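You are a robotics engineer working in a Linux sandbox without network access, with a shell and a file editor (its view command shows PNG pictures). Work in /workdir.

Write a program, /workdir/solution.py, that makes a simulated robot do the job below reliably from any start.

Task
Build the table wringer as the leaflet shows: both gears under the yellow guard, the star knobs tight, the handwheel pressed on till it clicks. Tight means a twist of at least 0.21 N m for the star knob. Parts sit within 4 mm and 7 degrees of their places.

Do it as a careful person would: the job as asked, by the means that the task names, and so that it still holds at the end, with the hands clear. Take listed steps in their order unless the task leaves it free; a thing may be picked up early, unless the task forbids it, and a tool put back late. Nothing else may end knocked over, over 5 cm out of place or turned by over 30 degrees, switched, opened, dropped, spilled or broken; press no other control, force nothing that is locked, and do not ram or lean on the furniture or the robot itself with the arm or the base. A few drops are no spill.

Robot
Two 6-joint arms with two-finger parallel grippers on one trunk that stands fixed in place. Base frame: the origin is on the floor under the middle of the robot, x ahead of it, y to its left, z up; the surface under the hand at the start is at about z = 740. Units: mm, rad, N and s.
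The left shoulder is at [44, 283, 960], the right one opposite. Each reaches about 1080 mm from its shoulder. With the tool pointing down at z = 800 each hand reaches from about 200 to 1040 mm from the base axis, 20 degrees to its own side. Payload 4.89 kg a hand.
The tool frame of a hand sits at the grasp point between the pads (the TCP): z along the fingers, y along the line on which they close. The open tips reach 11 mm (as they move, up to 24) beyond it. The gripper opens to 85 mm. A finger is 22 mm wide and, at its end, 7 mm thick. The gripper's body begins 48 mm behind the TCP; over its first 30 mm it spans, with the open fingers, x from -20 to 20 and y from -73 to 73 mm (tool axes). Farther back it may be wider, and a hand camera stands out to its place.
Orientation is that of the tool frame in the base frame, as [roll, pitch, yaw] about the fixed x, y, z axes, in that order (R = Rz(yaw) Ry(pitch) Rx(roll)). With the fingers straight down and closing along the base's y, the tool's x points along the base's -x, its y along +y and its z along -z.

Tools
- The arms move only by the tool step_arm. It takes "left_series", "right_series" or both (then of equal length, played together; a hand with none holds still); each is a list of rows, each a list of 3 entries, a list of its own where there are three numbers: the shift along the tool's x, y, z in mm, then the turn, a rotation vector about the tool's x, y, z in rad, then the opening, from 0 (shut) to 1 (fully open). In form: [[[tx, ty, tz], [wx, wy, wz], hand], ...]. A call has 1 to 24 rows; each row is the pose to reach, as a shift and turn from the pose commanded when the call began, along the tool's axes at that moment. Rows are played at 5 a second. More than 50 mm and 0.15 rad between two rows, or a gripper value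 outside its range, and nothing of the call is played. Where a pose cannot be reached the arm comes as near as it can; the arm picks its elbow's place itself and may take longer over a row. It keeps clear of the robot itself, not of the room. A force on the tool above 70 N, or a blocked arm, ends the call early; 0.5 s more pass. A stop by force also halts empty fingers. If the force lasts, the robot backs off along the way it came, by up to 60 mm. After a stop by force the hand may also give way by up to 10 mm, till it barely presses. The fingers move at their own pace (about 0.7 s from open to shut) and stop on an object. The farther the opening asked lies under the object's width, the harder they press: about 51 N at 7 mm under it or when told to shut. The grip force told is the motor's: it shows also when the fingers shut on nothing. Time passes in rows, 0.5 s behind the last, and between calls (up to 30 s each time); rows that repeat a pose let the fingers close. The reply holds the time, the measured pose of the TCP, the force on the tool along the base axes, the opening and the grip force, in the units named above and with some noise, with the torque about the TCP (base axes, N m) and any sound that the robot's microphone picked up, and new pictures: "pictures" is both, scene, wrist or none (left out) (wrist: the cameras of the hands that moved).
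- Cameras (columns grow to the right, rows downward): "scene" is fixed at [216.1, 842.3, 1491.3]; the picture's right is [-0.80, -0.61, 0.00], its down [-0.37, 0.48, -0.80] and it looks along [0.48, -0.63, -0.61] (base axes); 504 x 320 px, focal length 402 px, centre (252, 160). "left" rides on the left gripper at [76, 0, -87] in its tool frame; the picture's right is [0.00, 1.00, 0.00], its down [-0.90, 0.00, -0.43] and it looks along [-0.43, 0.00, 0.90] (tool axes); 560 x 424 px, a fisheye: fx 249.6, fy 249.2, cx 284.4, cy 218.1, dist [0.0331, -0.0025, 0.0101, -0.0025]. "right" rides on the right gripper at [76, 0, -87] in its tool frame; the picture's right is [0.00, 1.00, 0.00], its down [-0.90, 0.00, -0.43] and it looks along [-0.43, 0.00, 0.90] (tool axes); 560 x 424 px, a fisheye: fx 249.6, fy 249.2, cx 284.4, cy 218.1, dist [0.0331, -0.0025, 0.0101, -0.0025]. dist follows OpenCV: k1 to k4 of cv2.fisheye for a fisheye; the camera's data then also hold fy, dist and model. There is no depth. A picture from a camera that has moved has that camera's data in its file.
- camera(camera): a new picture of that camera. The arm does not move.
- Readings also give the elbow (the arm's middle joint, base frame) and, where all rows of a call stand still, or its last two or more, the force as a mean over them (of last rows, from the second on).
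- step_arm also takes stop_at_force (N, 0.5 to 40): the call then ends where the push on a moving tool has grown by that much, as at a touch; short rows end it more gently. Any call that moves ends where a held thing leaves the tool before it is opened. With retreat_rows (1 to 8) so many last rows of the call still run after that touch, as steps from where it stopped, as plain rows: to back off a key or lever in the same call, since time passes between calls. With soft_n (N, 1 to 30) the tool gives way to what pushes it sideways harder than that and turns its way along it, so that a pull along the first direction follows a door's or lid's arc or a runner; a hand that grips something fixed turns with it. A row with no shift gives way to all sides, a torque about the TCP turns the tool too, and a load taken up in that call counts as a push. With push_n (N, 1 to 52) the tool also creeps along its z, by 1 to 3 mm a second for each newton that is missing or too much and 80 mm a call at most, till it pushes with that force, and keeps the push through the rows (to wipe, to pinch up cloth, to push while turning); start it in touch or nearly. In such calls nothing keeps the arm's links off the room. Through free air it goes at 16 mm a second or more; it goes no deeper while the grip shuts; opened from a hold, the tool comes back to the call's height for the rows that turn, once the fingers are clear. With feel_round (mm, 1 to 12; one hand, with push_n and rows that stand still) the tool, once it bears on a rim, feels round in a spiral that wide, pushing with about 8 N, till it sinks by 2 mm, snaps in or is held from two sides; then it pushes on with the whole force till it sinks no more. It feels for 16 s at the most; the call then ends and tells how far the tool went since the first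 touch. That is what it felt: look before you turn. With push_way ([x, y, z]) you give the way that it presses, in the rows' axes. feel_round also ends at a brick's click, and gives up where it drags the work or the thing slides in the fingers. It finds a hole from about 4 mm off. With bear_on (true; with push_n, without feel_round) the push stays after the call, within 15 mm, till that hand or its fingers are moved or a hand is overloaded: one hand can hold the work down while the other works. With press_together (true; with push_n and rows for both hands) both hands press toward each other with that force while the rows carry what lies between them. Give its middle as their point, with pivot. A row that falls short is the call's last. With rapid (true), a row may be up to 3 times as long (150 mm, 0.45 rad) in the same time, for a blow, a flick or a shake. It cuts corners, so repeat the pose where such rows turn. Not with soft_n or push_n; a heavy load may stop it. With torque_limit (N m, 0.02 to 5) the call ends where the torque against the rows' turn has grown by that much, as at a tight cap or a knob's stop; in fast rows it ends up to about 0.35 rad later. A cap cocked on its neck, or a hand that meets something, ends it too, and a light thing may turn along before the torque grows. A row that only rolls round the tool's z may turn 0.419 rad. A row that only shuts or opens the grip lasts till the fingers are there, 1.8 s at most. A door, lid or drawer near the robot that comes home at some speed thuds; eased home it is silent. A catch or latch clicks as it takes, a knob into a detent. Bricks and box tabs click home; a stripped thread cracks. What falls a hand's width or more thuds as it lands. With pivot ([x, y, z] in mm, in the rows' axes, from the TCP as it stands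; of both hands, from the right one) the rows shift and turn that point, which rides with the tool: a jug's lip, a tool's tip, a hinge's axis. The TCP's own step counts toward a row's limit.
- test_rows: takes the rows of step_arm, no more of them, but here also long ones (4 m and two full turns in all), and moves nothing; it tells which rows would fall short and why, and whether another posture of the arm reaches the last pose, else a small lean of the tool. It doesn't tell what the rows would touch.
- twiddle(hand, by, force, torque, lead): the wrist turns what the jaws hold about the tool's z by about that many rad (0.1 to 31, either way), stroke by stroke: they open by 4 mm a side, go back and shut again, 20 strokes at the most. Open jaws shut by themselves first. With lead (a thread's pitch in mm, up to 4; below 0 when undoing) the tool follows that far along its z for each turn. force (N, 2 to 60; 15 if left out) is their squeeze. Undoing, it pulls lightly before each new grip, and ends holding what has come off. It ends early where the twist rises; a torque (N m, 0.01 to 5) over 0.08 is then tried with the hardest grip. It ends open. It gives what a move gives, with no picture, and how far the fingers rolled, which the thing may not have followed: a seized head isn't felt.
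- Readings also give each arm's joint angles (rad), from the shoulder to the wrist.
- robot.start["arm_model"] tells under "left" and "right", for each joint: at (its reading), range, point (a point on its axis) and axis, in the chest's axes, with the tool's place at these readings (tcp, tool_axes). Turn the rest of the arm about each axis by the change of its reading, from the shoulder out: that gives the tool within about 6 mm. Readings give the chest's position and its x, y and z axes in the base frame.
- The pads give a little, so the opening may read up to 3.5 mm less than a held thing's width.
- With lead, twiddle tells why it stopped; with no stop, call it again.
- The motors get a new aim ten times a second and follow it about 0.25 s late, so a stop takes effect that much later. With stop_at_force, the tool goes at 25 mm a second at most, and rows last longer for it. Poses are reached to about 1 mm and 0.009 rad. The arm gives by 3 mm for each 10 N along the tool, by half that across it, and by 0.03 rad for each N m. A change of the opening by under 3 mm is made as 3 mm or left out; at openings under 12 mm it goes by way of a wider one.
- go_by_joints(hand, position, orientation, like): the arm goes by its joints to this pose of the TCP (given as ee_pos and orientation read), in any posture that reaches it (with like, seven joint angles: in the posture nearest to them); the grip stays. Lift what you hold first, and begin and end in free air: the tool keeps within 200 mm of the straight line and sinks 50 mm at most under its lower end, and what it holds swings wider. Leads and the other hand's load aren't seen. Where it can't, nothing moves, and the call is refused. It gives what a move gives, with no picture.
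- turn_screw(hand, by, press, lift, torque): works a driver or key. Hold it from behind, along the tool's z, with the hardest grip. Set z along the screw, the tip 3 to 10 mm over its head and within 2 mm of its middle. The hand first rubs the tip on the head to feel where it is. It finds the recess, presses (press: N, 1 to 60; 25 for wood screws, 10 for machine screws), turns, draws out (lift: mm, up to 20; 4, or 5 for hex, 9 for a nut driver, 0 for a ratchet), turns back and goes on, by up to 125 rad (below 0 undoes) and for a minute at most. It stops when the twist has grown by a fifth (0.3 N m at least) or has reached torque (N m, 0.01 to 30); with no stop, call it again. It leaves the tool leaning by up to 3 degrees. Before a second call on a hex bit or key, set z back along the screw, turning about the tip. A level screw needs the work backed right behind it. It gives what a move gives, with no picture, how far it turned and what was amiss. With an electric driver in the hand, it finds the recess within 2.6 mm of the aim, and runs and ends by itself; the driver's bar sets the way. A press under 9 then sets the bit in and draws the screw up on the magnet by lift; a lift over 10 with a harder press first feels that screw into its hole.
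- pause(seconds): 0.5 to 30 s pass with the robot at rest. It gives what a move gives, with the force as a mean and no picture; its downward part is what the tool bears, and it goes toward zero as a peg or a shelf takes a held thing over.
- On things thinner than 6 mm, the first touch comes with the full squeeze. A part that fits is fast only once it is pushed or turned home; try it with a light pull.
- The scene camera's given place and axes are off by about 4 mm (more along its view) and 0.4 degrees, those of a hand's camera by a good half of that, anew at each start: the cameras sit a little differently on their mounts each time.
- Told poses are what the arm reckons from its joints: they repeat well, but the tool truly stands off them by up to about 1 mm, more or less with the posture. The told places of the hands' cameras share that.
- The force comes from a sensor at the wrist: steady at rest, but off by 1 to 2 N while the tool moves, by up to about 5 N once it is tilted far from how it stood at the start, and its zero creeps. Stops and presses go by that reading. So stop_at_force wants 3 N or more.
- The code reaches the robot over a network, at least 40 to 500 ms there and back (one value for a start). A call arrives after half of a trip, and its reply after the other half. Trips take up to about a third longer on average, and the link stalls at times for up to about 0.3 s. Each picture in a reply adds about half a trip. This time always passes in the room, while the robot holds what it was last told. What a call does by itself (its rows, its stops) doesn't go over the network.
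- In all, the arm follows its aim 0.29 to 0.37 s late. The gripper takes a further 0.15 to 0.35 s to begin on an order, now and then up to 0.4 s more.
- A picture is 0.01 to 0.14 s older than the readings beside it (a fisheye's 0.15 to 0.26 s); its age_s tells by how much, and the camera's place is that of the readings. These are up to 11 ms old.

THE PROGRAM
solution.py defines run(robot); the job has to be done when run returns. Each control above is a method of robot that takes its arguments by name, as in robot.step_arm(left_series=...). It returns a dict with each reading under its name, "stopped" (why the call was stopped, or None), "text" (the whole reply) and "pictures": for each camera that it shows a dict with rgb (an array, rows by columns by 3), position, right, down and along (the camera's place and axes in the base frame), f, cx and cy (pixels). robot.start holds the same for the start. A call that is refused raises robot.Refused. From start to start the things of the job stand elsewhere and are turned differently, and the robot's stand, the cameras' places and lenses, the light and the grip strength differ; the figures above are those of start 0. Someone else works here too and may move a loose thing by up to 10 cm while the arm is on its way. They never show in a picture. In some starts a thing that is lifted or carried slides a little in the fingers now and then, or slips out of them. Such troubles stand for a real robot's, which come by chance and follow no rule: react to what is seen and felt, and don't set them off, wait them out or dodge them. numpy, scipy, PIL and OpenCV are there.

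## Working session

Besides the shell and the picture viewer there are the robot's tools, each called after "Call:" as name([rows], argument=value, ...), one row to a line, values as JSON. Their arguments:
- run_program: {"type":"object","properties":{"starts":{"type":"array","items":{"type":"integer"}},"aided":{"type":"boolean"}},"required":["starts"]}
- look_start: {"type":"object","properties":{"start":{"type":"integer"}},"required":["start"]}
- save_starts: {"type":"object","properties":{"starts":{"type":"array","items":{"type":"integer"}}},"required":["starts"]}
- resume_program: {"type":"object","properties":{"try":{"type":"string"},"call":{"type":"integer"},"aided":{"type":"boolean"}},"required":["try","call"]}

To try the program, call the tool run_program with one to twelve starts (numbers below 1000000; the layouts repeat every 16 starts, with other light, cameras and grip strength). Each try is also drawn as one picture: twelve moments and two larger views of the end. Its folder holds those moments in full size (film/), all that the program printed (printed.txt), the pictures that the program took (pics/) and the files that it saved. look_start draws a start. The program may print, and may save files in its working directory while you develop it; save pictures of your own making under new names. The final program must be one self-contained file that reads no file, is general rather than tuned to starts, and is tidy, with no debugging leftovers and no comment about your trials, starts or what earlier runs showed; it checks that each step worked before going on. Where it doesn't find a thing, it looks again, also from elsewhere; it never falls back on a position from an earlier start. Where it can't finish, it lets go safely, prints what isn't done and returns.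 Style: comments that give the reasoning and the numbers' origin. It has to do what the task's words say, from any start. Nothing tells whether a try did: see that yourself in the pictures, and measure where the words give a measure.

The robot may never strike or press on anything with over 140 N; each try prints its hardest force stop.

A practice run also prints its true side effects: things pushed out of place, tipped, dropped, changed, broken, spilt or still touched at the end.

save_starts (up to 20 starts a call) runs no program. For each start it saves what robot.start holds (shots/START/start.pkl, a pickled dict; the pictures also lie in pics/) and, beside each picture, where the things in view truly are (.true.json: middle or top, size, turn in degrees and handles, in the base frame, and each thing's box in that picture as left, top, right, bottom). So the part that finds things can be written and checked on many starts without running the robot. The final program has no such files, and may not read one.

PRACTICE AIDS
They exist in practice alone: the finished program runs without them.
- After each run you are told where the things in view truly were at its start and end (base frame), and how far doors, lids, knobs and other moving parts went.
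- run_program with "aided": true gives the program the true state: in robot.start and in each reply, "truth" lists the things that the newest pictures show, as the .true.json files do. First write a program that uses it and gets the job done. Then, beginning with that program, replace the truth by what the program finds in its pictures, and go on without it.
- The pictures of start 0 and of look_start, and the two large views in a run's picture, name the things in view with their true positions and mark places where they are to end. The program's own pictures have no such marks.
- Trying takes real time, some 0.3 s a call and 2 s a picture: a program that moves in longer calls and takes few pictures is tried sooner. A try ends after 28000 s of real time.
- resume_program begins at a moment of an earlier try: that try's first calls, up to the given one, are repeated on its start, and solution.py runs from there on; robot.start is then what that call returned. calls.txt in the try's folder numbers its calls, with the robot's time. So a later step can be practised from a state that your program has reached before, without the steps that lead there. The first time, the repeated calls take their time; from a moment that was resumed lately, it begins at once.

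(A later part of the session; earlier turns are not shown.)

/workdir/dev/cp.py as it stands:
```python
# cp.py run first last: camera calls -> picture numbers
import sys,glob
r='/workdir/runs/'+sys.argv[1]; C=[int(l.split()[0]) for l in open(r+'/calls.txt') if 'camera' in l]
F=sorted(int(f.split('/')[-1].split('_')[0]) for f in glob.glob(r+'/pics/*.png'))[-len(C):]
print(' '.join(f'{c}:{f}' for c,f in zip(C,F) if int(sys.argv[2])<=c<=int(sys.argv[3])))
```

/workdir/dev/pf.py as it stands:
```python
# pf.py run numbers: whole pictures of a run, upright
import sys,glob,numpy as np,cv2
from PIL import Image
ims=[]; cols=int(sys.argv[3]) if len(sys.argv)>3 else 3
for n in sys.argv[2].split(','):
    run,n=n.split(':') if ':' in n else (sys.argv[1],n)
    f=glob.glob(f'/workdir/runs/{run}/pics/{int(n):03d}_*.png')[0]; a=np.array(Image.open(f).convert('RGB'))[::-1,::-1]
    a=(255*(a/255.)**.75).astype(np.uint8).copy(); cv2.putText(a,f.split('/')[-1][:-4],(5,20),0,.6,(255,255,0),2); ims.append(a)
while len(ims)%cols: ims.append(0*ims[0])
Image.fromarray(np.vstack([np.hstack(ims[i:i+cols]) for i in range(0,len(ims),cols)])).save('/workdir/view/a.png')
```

View /workdir/view/a.png

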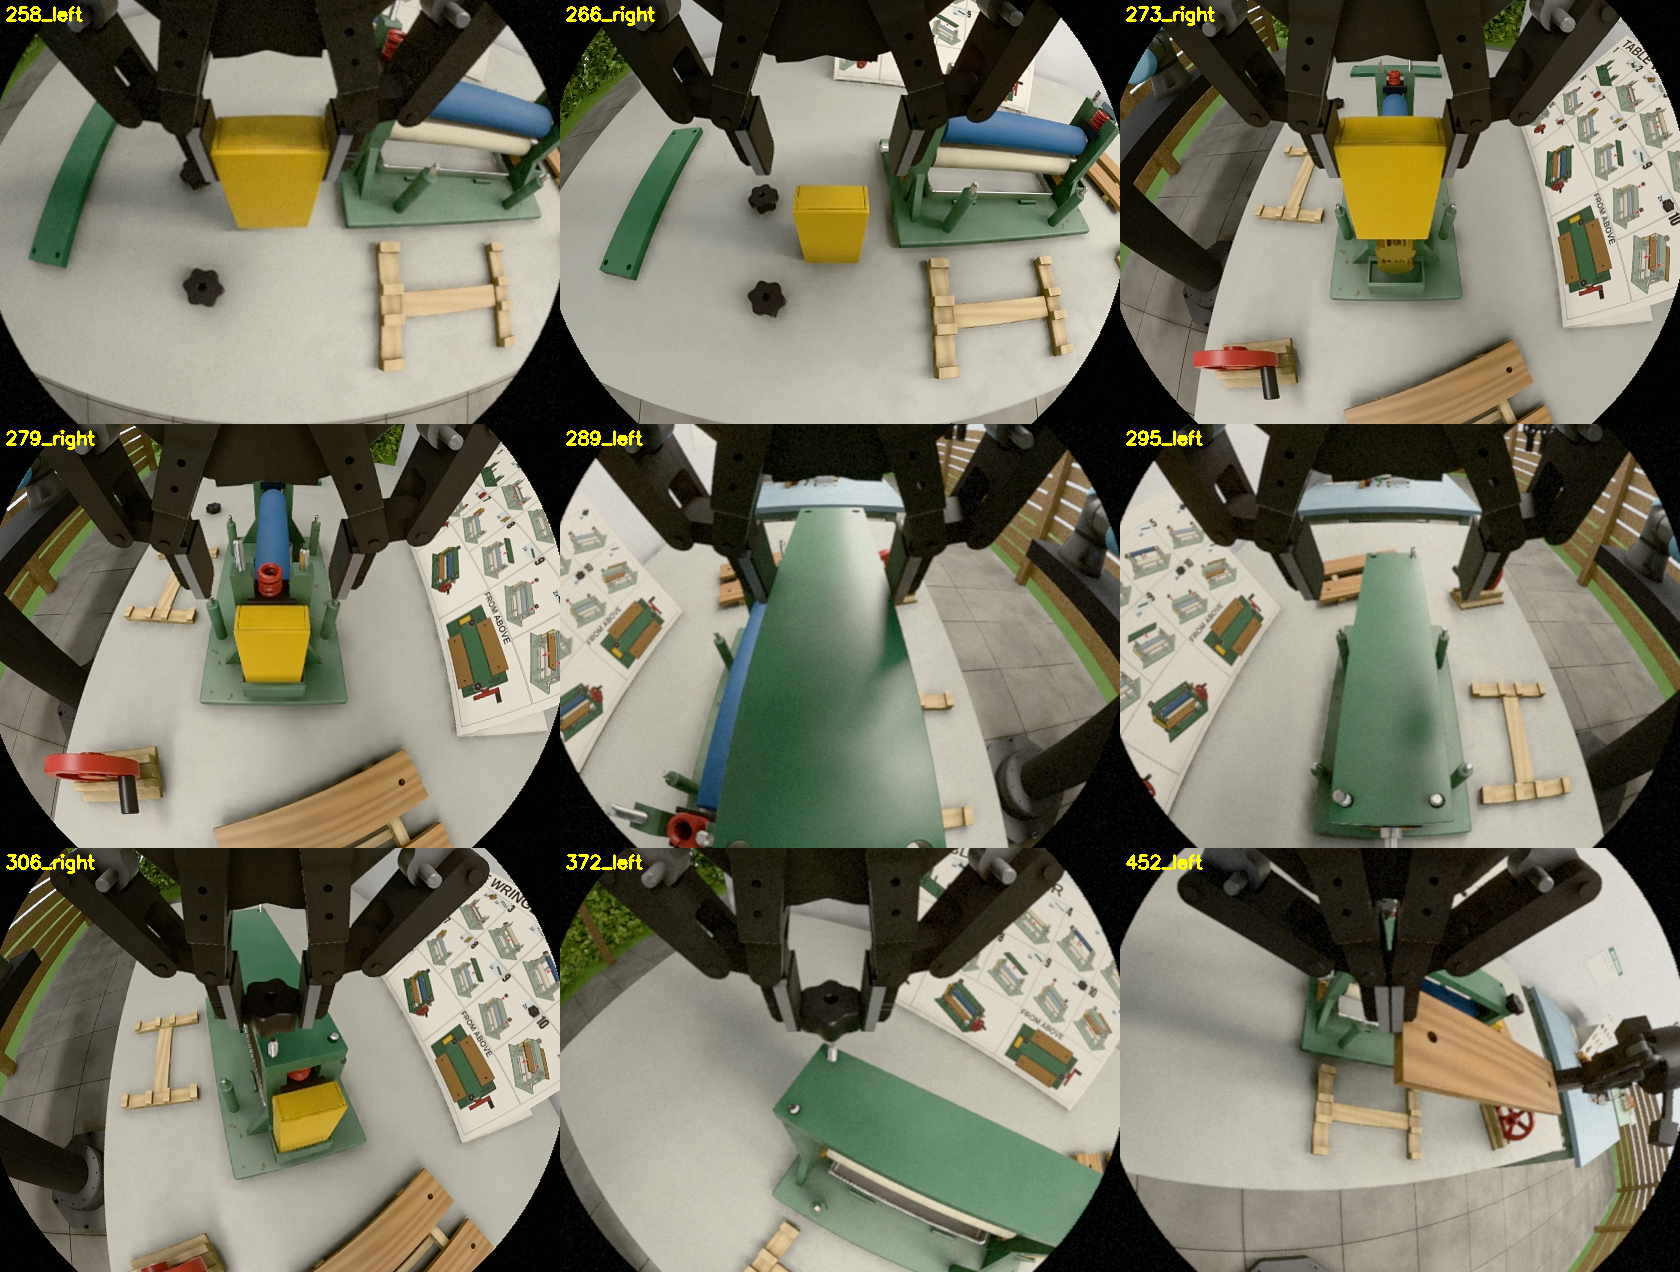

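```bash
cd /workdir/dev; python3 pf.py 072_start158 473,518,523,530,536,540,542,546,548,551,553,556; sed -n 466,492p ../runs/072_start158/calls.txt | cut -c1-150 | tr '\n' ';'
```

```text
466 979.4 s step_arm;467 979.6 s camera;468 979.8 s camera;469 983.5 s step_arm;470 986.7 s step_arm;471 989.2 s step_arm;472 989.4 s camera;473 990.7 s step_arm;474 992.5 s step_arm;475 994.1 s step_arm;476 995.5 s step_arm;477 1013.2 s step_arm;478 1016.4 s step_arm;479 1016.5 s camera;480 1018.1 s step_arm;481 1019.1 s step_arm;482 1020.9 s step_arm;483 1022.7 s step_arm;484 1024.3 s step_arm;485 1024.4 s camera;486 1030.0 s step_arm;487 1032.6 s step_arm;488 1035.8 s step_arm;489 1036.0 s camera;490 1038.5 s step_arm;491 1038.6 s camera;492 1042.8 s step_arm;
```

View /workdir/view/a.png

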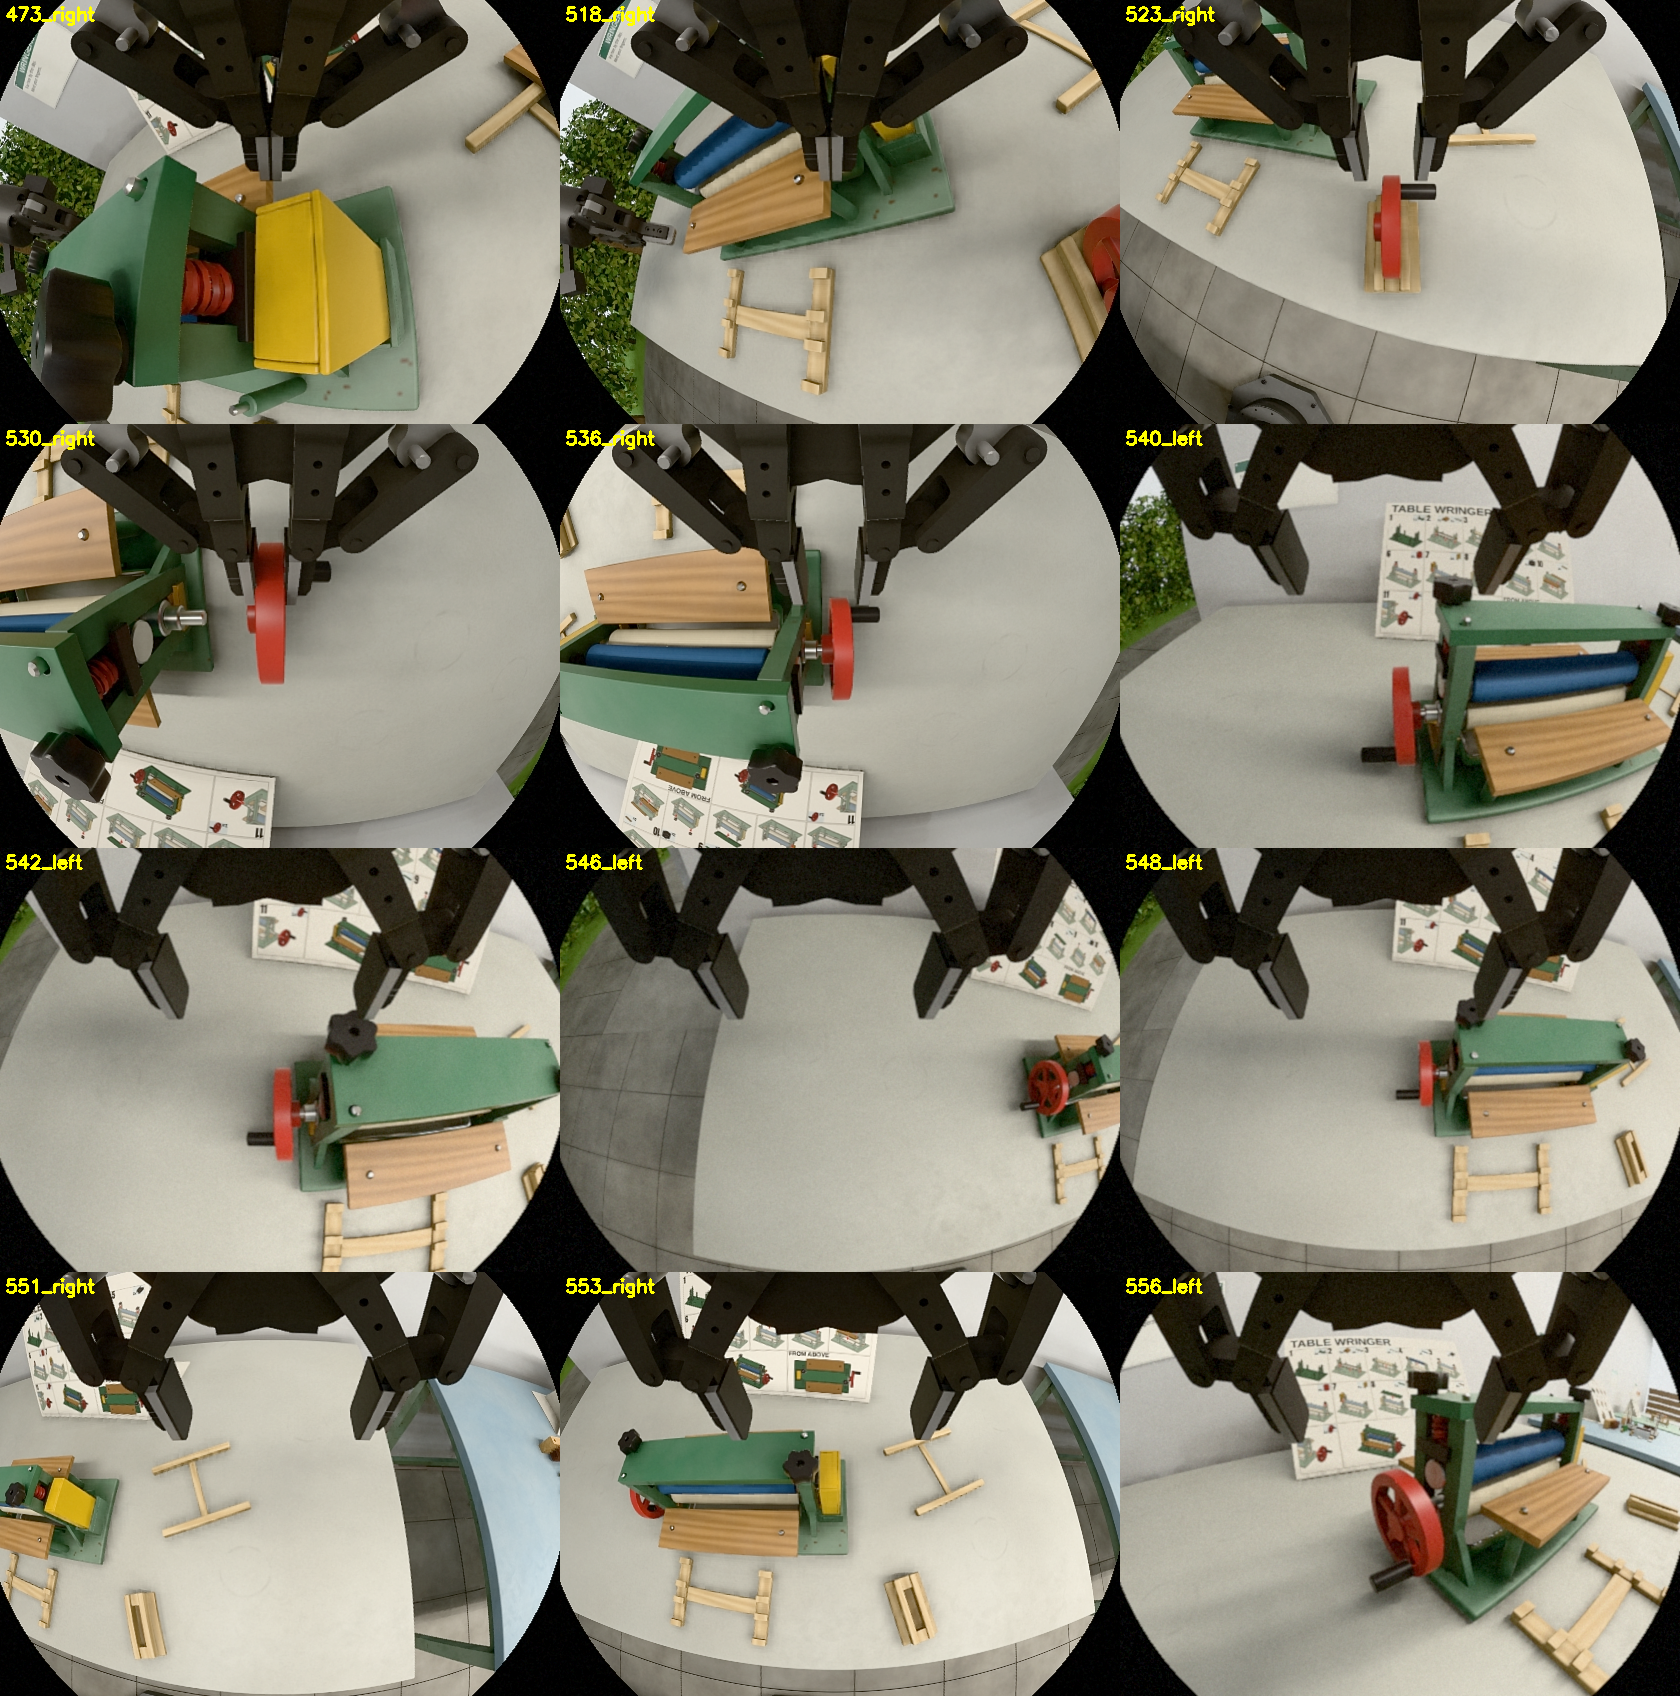

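```bash
cd /workdir/dev; python3 pf.py 072_start158 558,561,564,566,568,570,573,577,582,586,589,595 4; sed -n 492,606p ../runs/072_start158/calls.txt | cut -c1-150 | tr '\n' ';' | sed 's/ s step_arm/ S/g; s/ s camera/ CAM/g'
```

```text
492 1042.8 S;493 1045.2 S;494 1045.4 CAM;495 1048.1 S;496 1048.2 CAM;497 1051.4 S;498 1054.8 S;499 1055.0 CAM;500 1057.7 S;501 1057.8 CAM;502 1063.5 S;503 1067.2 S;504 1067.4 CAM;505 1072.3 S;506 1072.5 CAM;507 1077.5 S;508 1081.5 S;509 1081.6 CAM;510 1114.5 S;511 1114.6 CAM;512 1116.9 S;513 1117.0 CAM;514 1119.0 S;515 1119.1 CAM;516 1121.6 S;517 1121.8 CAM;518 1125.3 S;519 1126.7 S;520 1126.8 CAM;521 1130.1 S;522 1130.2 CAM;523 1132.1 S;524 1132.3 CAM;525 1135.7 S;526 1135.9 CAM;527 1142.2 S;528 1145.7 S;529 1145.8 CAM;530 1148.1 S;531 1148.3 CAM;532 1151.2 S;533 1151.3 CAM;534 1181.4 S;535 1181.6 CAM;536 1183.1 S;537 1184.9 S;538 1186.5 S;539 1189.3 S;540 1191.6 S;541 1191.8 CAM;542 1194.6 S;543 1195.9 S;544 1197.3 S;545 1198.9 S;546 1202.4 S;547 1205.8 S;548 1205.9 CAM;549 1208.6 S;550 1208.7 CAM;551 1212.8 S;552 1215.4 S;553 1215.5 CAM;554 1219.2 S;555 1219.3 CAM;556 1226.8 S;557 1229.9 S;558 1230.0 CAM;559 1232.2 S;560 1232.3 CAM;561 1236.2 S;562 1236.3 CAM;563 1269.1 S;564 1269.2 CAM;565 1270.8 S;566 1272.5 S;567 1274.6 S;568 1276.0 S;569 1280.9 S;570 1282.4 S;571 1288.2 S;572 1289.5 S;573 1289.6 CAM;574 1289.8 CAM;575 1291.4 S;576 1294.1 S;577 1295.5 S;578 1296.9 S;579 1298.5 S;580 1301.2 S;581 1306.0 S;582 1306.2 CAM;583 1308.8 S;584 1309.8 S;585 1311.3 S;586 1320.0 S;587 1322.3 S;588 1323.9 S;589 1324.0 CAM;590 1329.1 S;591 1333.7 S;592 1334.9 S;593 1336.7 S;594 1340.9 S;595 1342.3 S;596 1343.5 S;597 1345.3 S;598 1347.1 S;599 1348.9 S;600 1350.7 S;601 1352.1 S;602 1353.3 S;603 1358.0 S;604 1362.1 S;
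```

View /workdir/view/a.png

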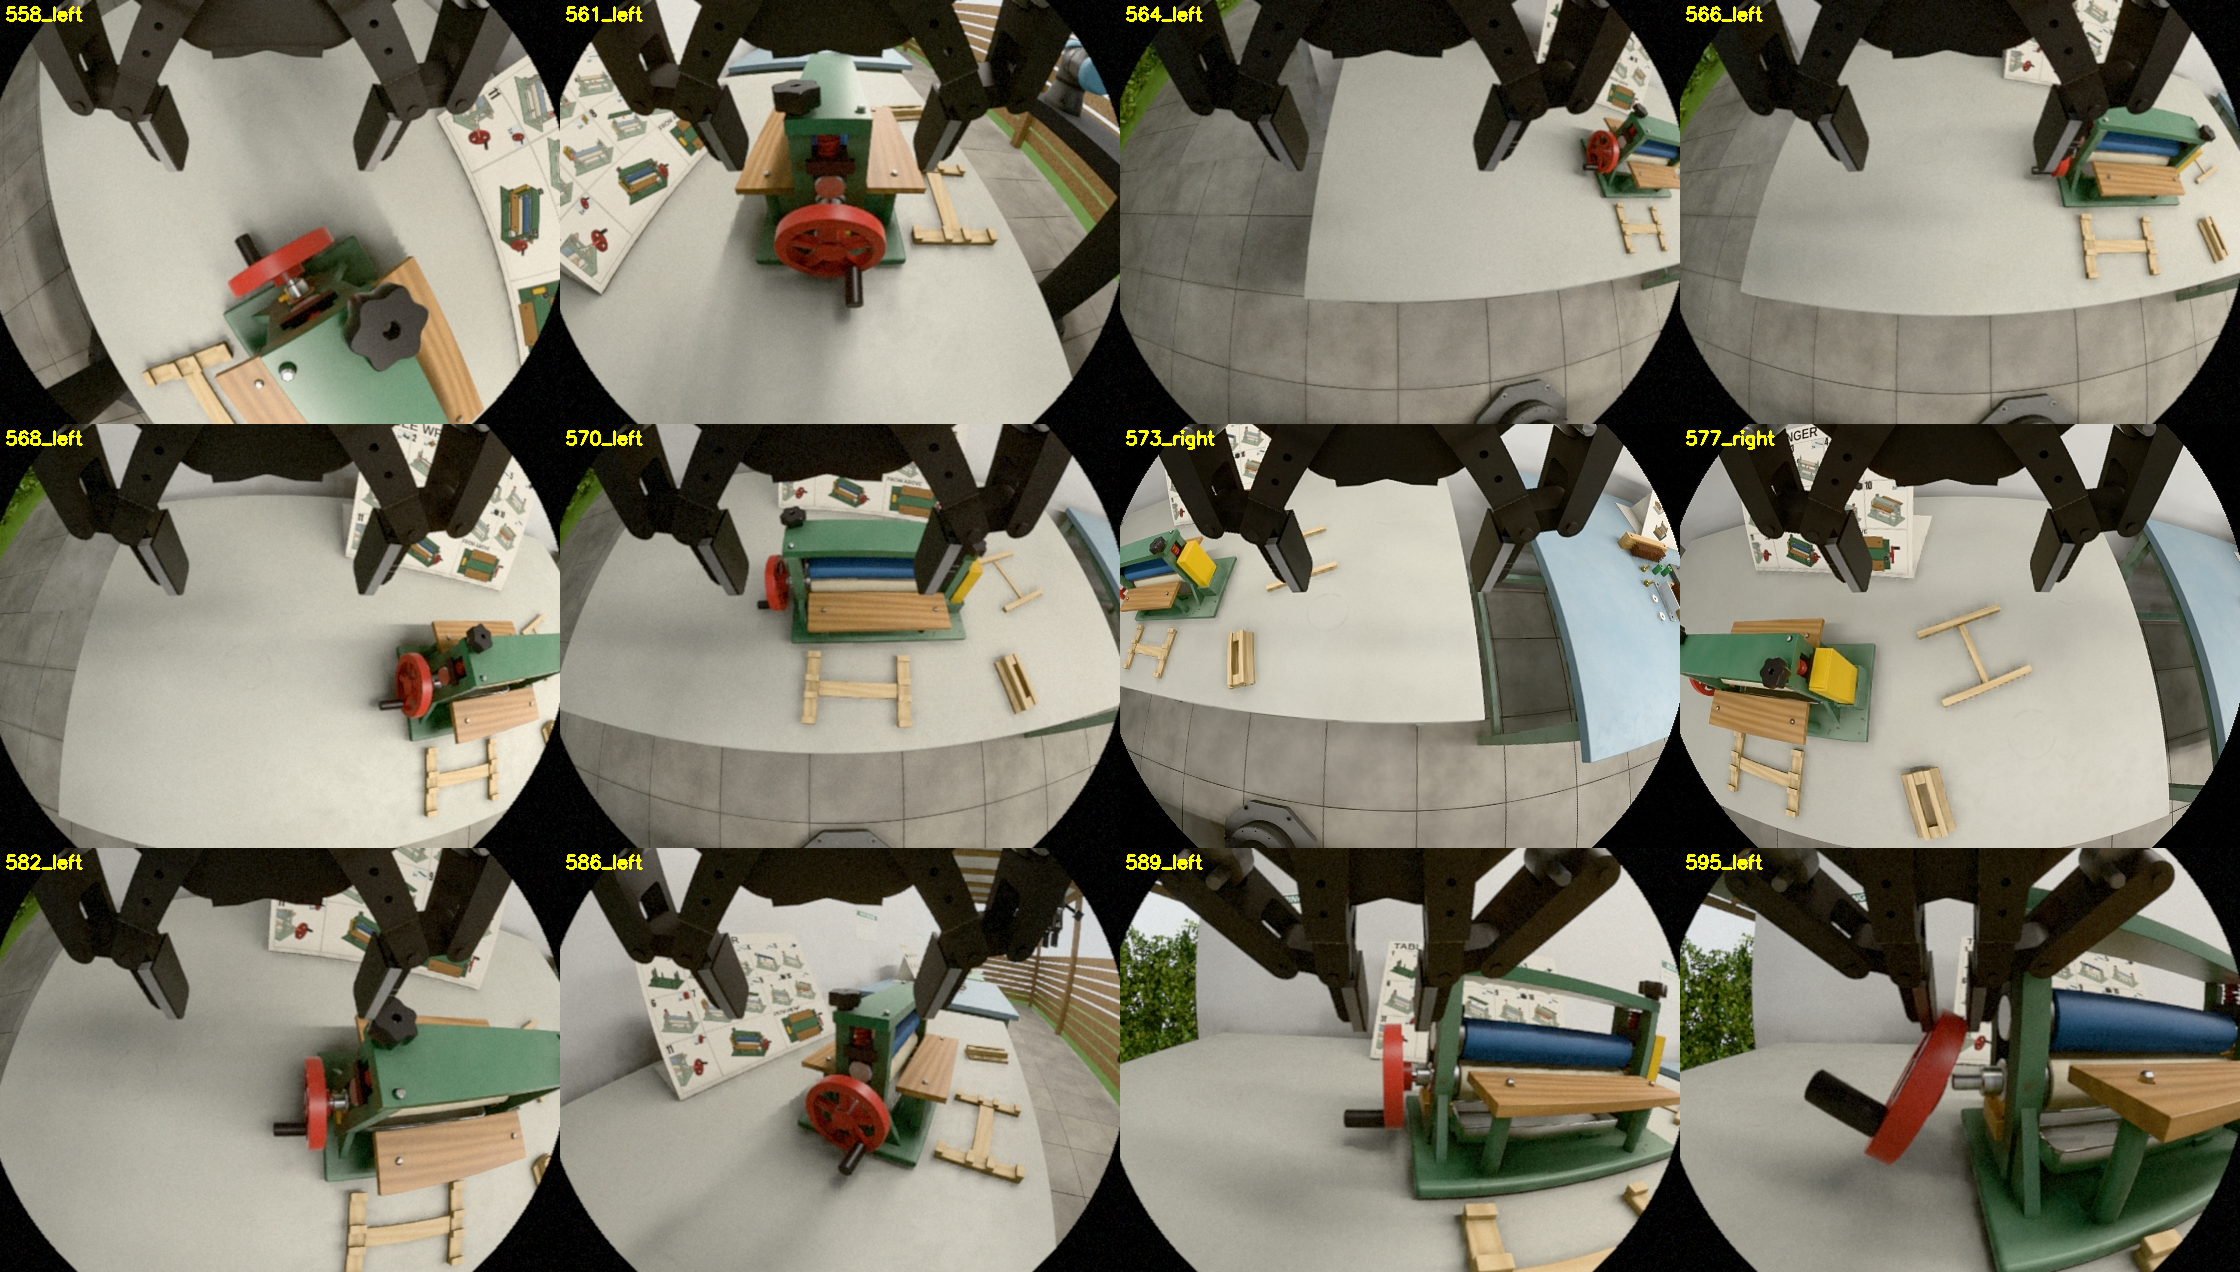

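```bash
cd /workdir/dev; python3 pf.py 072_start158 602,604,607,609,637,644,072_start157:496,072_start157:503,072_start157:509,072_start157:511,072_start157:534,072_start157:540 4; sed -n 446,500p ../runs/072_start157/calls.txt | cut -c1-150 | tr '\n' ';' | sed 's/ s step_arm/ S/g; s/ s camera/ CAM/g'; grep -n "WHEEL" src/60_parts.py
```

```text
446 926.1 CAM;447 927.4 S;448 929.3 S;449 931.6 S;450 933.1 S;451 935.8 S;452 936.0 CAM;453 937.5 S;454 938.6 S;455 940.3 S;456 942.2 S;457 943.8 S;458 944.0 CAM;459 948.2 S;460 948.3 CAM;461 950.8 S;462 951.0 CAM;463 954.5 S;464 957.9 S;465 958.0 CAM;466 960.8 S;467 960.9 CAM;468 964.0 S;469 966.6 S;470 966.8 CAM;471 969.5 S;472 969.7 CAM;473 974.0 S;474 974.2 CAM;475 978.7 S;476 978.8 CAM;477 983.8 S;478 986.3 S;479 986.4 CAM;480 1018.9 S;481 1020.1 S;482 1020.3 CAM;483 1021.8 S;484 1023.7 S;485 1025.3 S;486 1027.0 S;487 1028.7 S;488 1028.9 CAM;489 1031.1 S;490 1033.2 S;491 1035.2 S;492 1036.5 S;493 1038.1 S;494 1039.8 S;495 1042.4 S;496 1045.1 S;497 1045.2 CAM;498 1048.0 S;499 1048.2 CAM;500 1052.3 S;225:WHEEL = Kind("handwheel", wheel_shape(), "red", 1, wheel_grips(), 0, rest=53.0,
227:WHEEL.twins = [turn(np.pi * side * Z) @ turn(i * 20 * DEG * X) for side in (0, 1) for i in range(18)]
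```

View /workdir/view/a.png

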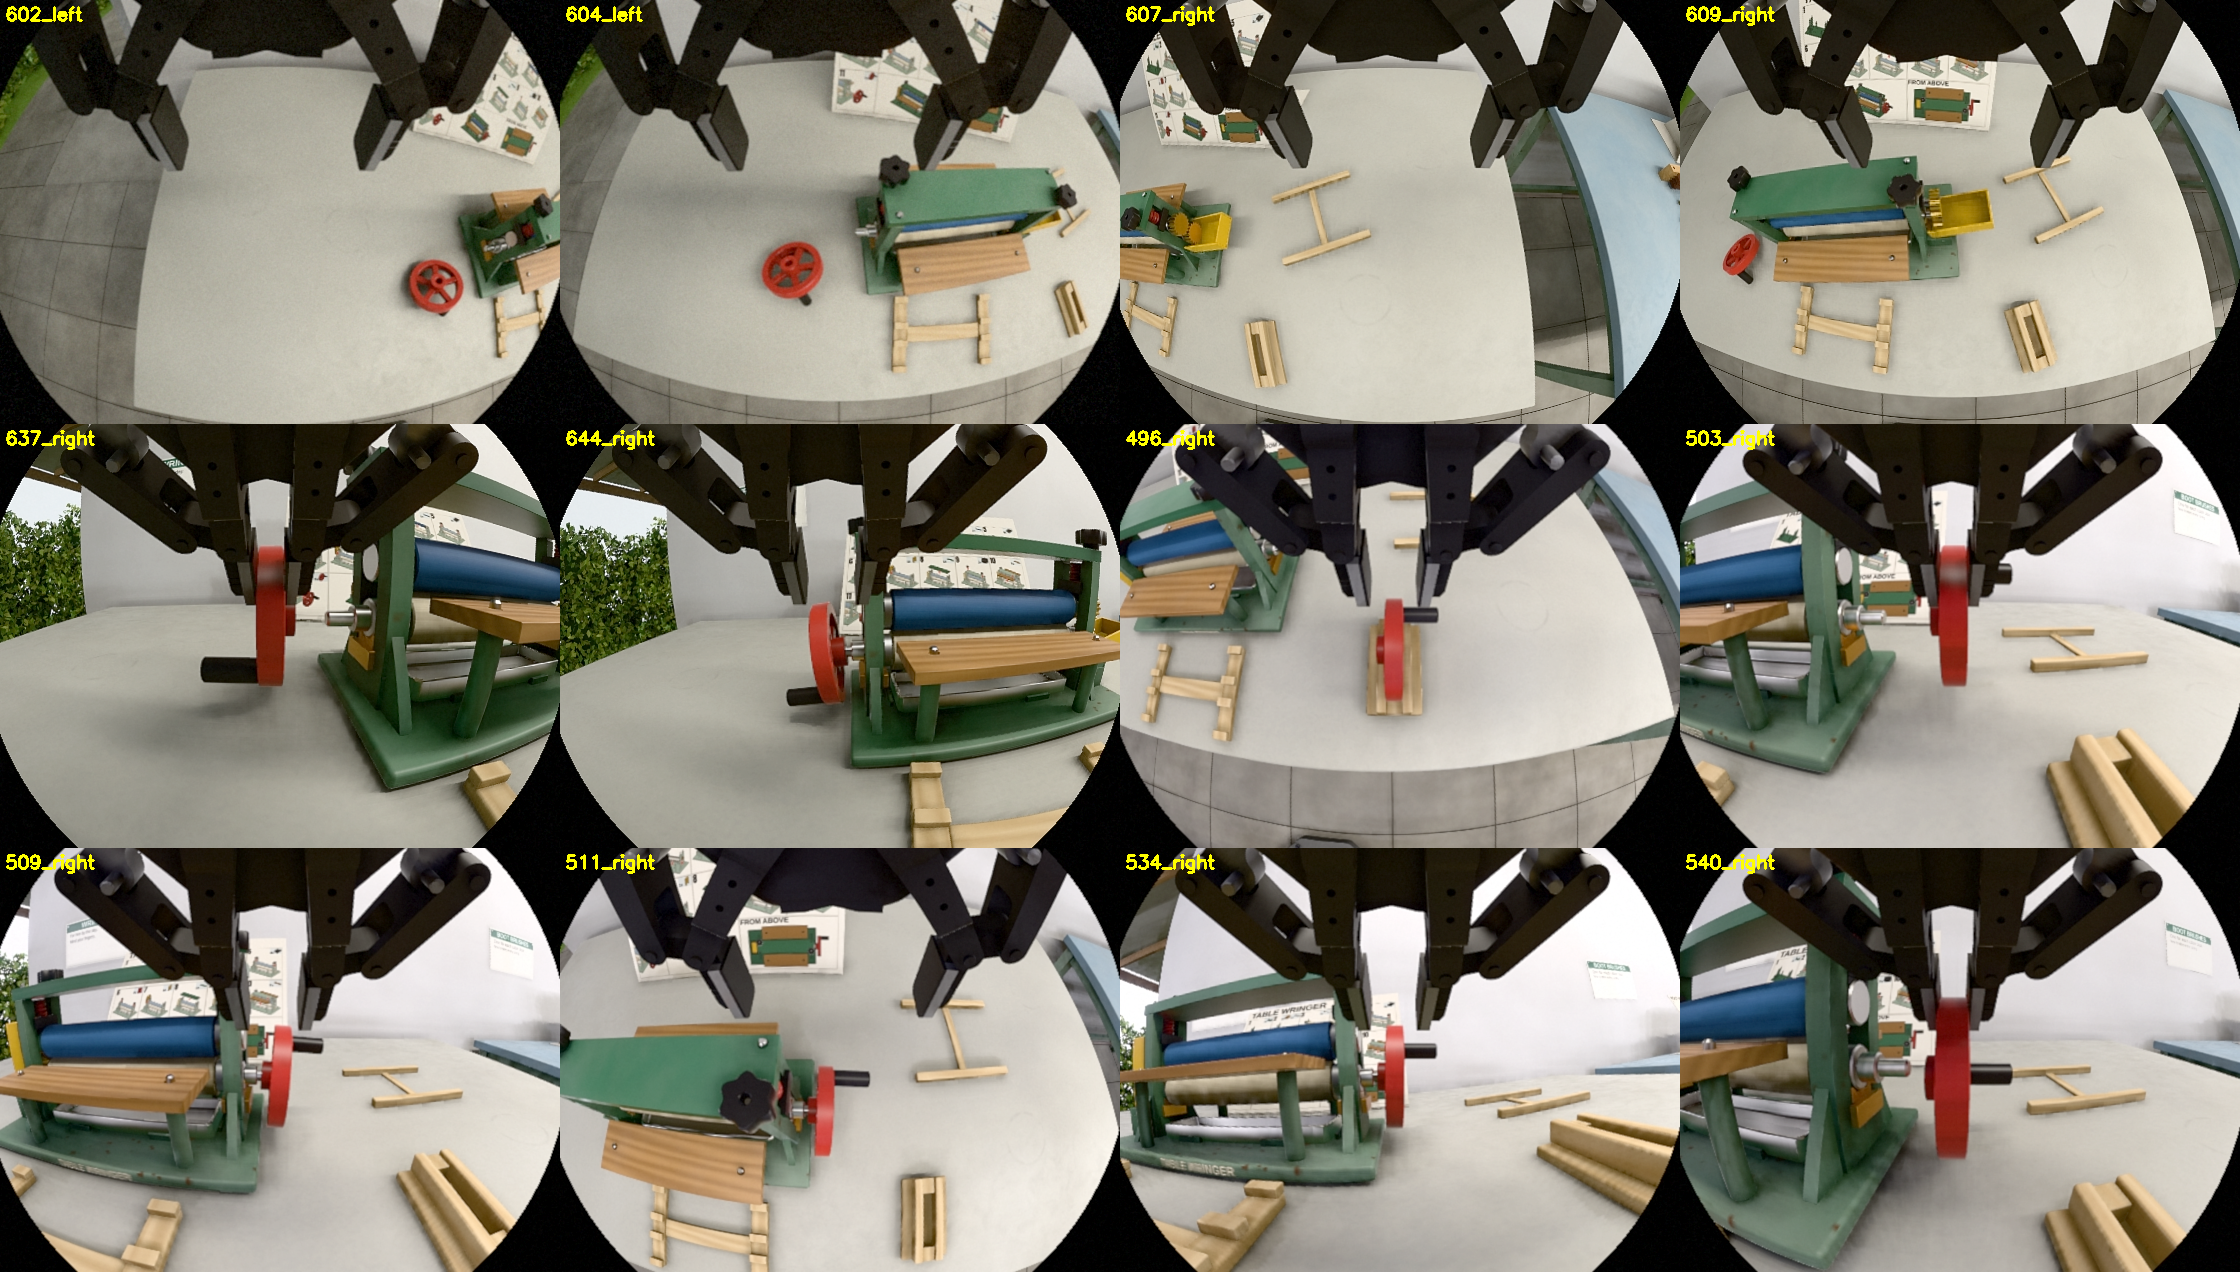

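```bash
cd /workdir/dev; python3 cp.py 072_start157 488 660; python3 pf.py 072_start157 557,562,568,574,594,620,646,653,654,664,672,674 4 2>&1 | tail -1;  sed -n 500,625p ../runs/072_start157/calls.txt | cut -c1-150 | tr '\n' ';' | sed 's/ s step_arm/ S/g; s/ s camera/ CAM/g'; sed -n 150,227p src/60_parts.py
```

```text
488:540 497:550 499:552 502:555 504:557 506:559 508:561 511:564 514:568 520:574 522:576 525:579 527:581 529:583 533:587 537:591 539:594 545:600 547:602 550:605 552:607 554:609 558:613 562:617 564:620 570:626 572:628 575:631 577:633 579:635 583:639 587:643 589:646 596:653 597:654 607:664 614:672 616:674 619:677 621:679 623:681 625:683 628:686 630:688 643:702 645:704 648:707 650:709 652:711 654:713 656:715 659:719
IndexError: list index out of range
500 1052.3 S;501 1055.8 S;502 1055.9 CAM;503 1058.6 S;504 1058.8 CAM;505 1064.2 S;506 1064.3 CAM;507 1066.3 S;508 1066.4 CAM;509 1069.1 S;510 1073.8 S;511 1074.0 CAM;512 1104.5 S;513 1107.5 S;514 1107.7 CAM;515 1109.0 S;516 1110.3 S;517 1111.4 S;518 1114.4 S;519 1117.3 S;520 1117.4 CAM;521 1120.1 S;522 1120.3 CAM;523 1123.4 S;524 1126.9 S;525 1127.0 CAM;526 1130.7 S;527 1130.8 CAM;528 1134.3 S;529 1134.5 CAM;530 1137.4 S;531 1142.5 S;532 1143.7 S;533 1143.9 CAM;534 1148.9 S;535 1150.2 S;536 1152.9 S;537 1153.0 CAM;538 1182.3 S;539 1182.5 CAM;540 1184.0 S;541 1185.3 S;542 1186.6 S;543 1189.8 S;544 1193.2 S;545 1193.4 CAM;546 1196.1 S;547 1196.3 CAM;548 1200.3 S;549 1203.8 S;550 1203.9 CAM;551 1206.8 S;552 1206.9 CAM;553 1211.7 S;554 1211.8 CAM;555 1214.8 S;556 1219.9 S;557 1221.1 S;558 1221.2 CAM;559 1226.3 S;560 1227.5 S;561 1230.5 S;562 1230.6 CAM;563 1261.0 S;564 1261.2 CAM;565 1262.5 S;566 1263.9 S;567 1265.1 S;568 1269.2 S;569 1272.6 S;570 1272.7 CAM;571 1275.6 S;572 1275.7 CAM;573 1279.8 S;574 1282.5 S;575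 1282.6 CAM;576 1285.3 S;577 1285.5 CAM;578 1289.1 S;579 1289.2 CAM;580 1292.2 S;581 1297.4 S;582 1298.6 S;583 1298.8 CAM;584 1303.8 S;585 1304.9 S;586 1307.6 S;587 1307.7 CAM;588 1337.5 S;589 1337.6 CAM;590 1339.0 S;591 1340.8 S;592 1342.3 S;593 1343.5 S;594 1351.4 S;595 1353.8 S;596 1354.0 CAM;597 1354.2 CAM;598 1355.6 S;599 1357.4 S;600 1359.6 S;601 1361.0 S;602 1362.7 S;603 1367.5 S;604 1368.8 S;605 1401.1 S;606 1403.1 S;607 1403.3 CAM;608 1407.3 S;609 1408.7 S;610 1410.4 S;611 1415.5 S;612 1416.7 S;613 1419.2 S;614 1419.4 CAM;615 1422.1 S;616 1422.2 CAM;617 1425.4 S;618 1428.8 S;619 1429.1 CAM;620 1431.8 S;621 1432.0 CAM;622 1438.0 S;623 1438.1 CAM;624 1440.7 S;625 1440.8 CAM;

class Kind:
    """What all parts of one sort share.

    `stands` and `falls` name directions of the part that may point down: with the first it can be
    put on the table, best of all with the very first; with the others it may happen to land.
    """

    def __init__(self, name, shape, colour, count, holds, level, order=1, axis=Z, rest=0.0,
                 stands=(-Z,), falls=()):
        self.name, self.shape, self.colour, self.count = name, shape, colour, count
        self.level = level  # height over its origin of the outline that shows best from above
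        self.rest = rest  # height of its origin over the table as it is laid out
        self.body = np.vstack([prism.corners for prism in shape.solids if not prism.colour])
        self.marks = [prism for prism in shape.solids if prism.colour in COLOURS]  # tell end from end
        self.colours = [colour] + [prism.colour for prism in self.marks]
        self.period = 2 * np.pi / (min(order, 6) if axis is Z else 1)  # of its look from above
        self.copies = np.array([turn(axis * 2 * np.pi * i / order) for i in range(order)])
        self.spins = axis * (order >= ROUND)  # the axis about which any turn is as good
        self.long = shape.size.max() > 150
        # Turned half round, most parts have nearly the same outline.
        self.twins = [about((self.body.min(0) + self.body.max(0)) / 2, turn(np.pi * axis))
                      for axis in (0 * X, X, Y, Z)]
        turns = [tilt(down, -Z) for down in (*stands, *falls)]
        self.lies = [shift(-shape.underside(pose) * Z) @ pose for pose in turns]
        self.stands = self.lies[:len(stands)]
        self.holds = self.possible(holds)
        self.fitting = [grip for grip in self.holds if grip.fits]

    def possible(self, holds):
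        """Those of some grips that the part itself is not in the way of; the best first."""
        def gap(grip):
            hand = carry_balls(self.swing(grip) @ grip.pose, hand_balls(round(grip.opening)))
            return Thing(self.shape, np.eye(4)).gaps(hand).min()

        return sorted((grip for grip in holds if grip.fits or gap(grip) > 0), key=lambda grip: grip.cost)

    def swing(self, grip):
        """How the closing pads move the part, in its own frame."""
        return about(self.shape.middle, turn(grip.skew))

    def rough(self):
        """Grips that are not square to the part, for a corner in which the hand has no other room."""
        return self.possible(grip.skewed(skew, axis)
                             for grip in self.holds if 2.8 < grip.cost < 4 and not any(grip.skew)
                             for axis in grip.pose[:3, :3:2].T for skew in (-28, -14, 14, 28))


KNOB_WIDTH = 31.5  # as the fingers read it, however they meet the lobes
ROUND = 24  # a round part is tried in steps of 15 degrees
FRAME = Kind("frame", frame_shape(), "green", 1, [], 12)
REST = Kind("rollers' rest", ROLLER_REST, "wood", 1, [], 5, 2)
BRONZE = Kind("bronze block", bronze_shape(), "bronze", 2, block_grips(7, 2.5), 11, 2,
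              stands=(-Z, X, Y, Z))
PAN = Kind("drip pan", pan_shape(), "steel", 1, plank_grips((56, 16), 10, 3, range(-60, 61, 20), 50), 12, 2,
           falls=(Y, Z))
CREAM, BLUE = (Kind(colour + " roller", roller_shape(colour == "cream"), colour, 1, roller_grips(),
                    0, 2 * ROUND, X, 25.5, stands=(), falls=(-Z,)) for colour in ("cream", "blue"))
BLACK = Kind("black block", black_shape(), "black", 2, block_grips(14, 8.5), 15, 2, stands=(-Z, X, Y),
             falls=((9.5, 0, 8.1), (0, 9.5, 13.8), (8, 0, -5), (0, 8, -5.3), Z))  # on its pin or its legs
SPRING = Kind("spring", spring_shape(), "red", 2,
              grips(Y, (0, 0, 12), 17, 4) + spare_grips(Y, (0, 0, 11), 17), 12, ROUND, stands=(-Z, X),
              falls=(Z,))
SPRING.copies = np.vstack([SPRING.copies, SPRING.copies @ about(SPRING.shape.middle, turn(np.pi * X))])
GUARD = Kind("guard", guard_shape(), "yellow", 1, guard_grips(), 88, stands=(-Z, -X, X, Y, -Y), falls=(Z,))
BAR = Kind("top bar", plate_shape(250.5, 57.5, 12, [(s * POST_X, t * STUD_Y) for s in BOTH for t in BOTH]),
           "green", 1, plank_grips((57.5, 12), 7, 2.5, (0, -20, 20), 25), 10, 2, falls=(Y, Z))
KNOB = Kind("star knob", knob_shape(), "black", 2, knob_grips(), 14, ROUND,
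            stands=(-Z, X, Z), falls=((6.5, 0, -7.5),))
KNOB.twins = [twin @ turn(i * 15 * DEG * Z) for twin in KNOB.twins[:2] for i in range(4)]
BOARD = Kind("feed board", plate_shape(200, 58, 8, [(s * LEG_X, 0) for s in BOTH]), "wood", 2,
             plank_grips((58, 8), 4, -0.5, (0,), 1) + grips(Y, (0, 0, 4), 58, 1, cost=1), 7, 2, rest=12.0,
             falls=(Y, Z))
WHEEL = Kind("handwheel", wheel_shape(), "red", 1, wheel_grips(), 0, rest=53.0,
             stands=(-X,), falls=[(87, -34, 0)] + [carry(turn(i * 30 * DEG * X), Z) for i in range(12)])
WHEEL.twins = [turn(np.pi * side * Z) @ turn(i * 20 * DEG * X) for side in (0, 1) for i in range(18)]
```

```bash
cd /workdir/dev; python3 pf.py 072_start157 557,561,564,568,594,620,646,653,654,664,674,679 4 2>&1 | tail -1; grep -n "def wheel_shape" -A22 src/60_parts.py; grep -n "def roller_shape" -A16 src/60_parts.py; grep -n "def wheel_grips" -A22 src/60_parts.py
```

```text
140:def wheel_grips():
141-    """By the rim, best at the top as it is laid out; by the handle or the hub, if it has fallen flat."""
142-    found = [grip.moved(turn(angle * DEG * X), min(3, abs(angle) / 40)) for angle in range(-40, 221, 20)
143-             for grip in grips(X, (0, 0, 36), 13.4, 25, [0])]
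144-    for angle in np.arange(0, 180, 20) * DEG:
145-        found += [grip.moved(shift(28, 36, -2) @ turn(angle * X) @ turn(np.pi / 2 * Y), 3)
146-                  for grip in grips(Y, (0, 0, 0), 13, -14, range(-50, 51, 25), fits=False)]
147-        found += [grip.moved(turn(angle * X) @ turn(-np.pi / 2 * Y), 3)
148-                  for grip in grips(Y, (0, 0, 11), 25, 7.3, (-15, 0, 15), fits=False)]
149-    return found
150-
151-
152-class Kind:
153-    """What all parts of one sort share.
154-
155-    `stands` and `falls` name directions of the part that may point down: with the first it can be
156-    put on the table, best of all with the very first; with the others it may happen to land.
157-    """
158-
159-    def __init__(self, name, shape, colour, count, holds, level, order=1, axis=Z, rest=0.0,
160-                 stands=(-Z,), falls=()):
161-        self.name, self.shape, self.colour, self.count = name, shape, colour, count
162-        self.level = level  # height over its origin of the outline that shows best from above
```

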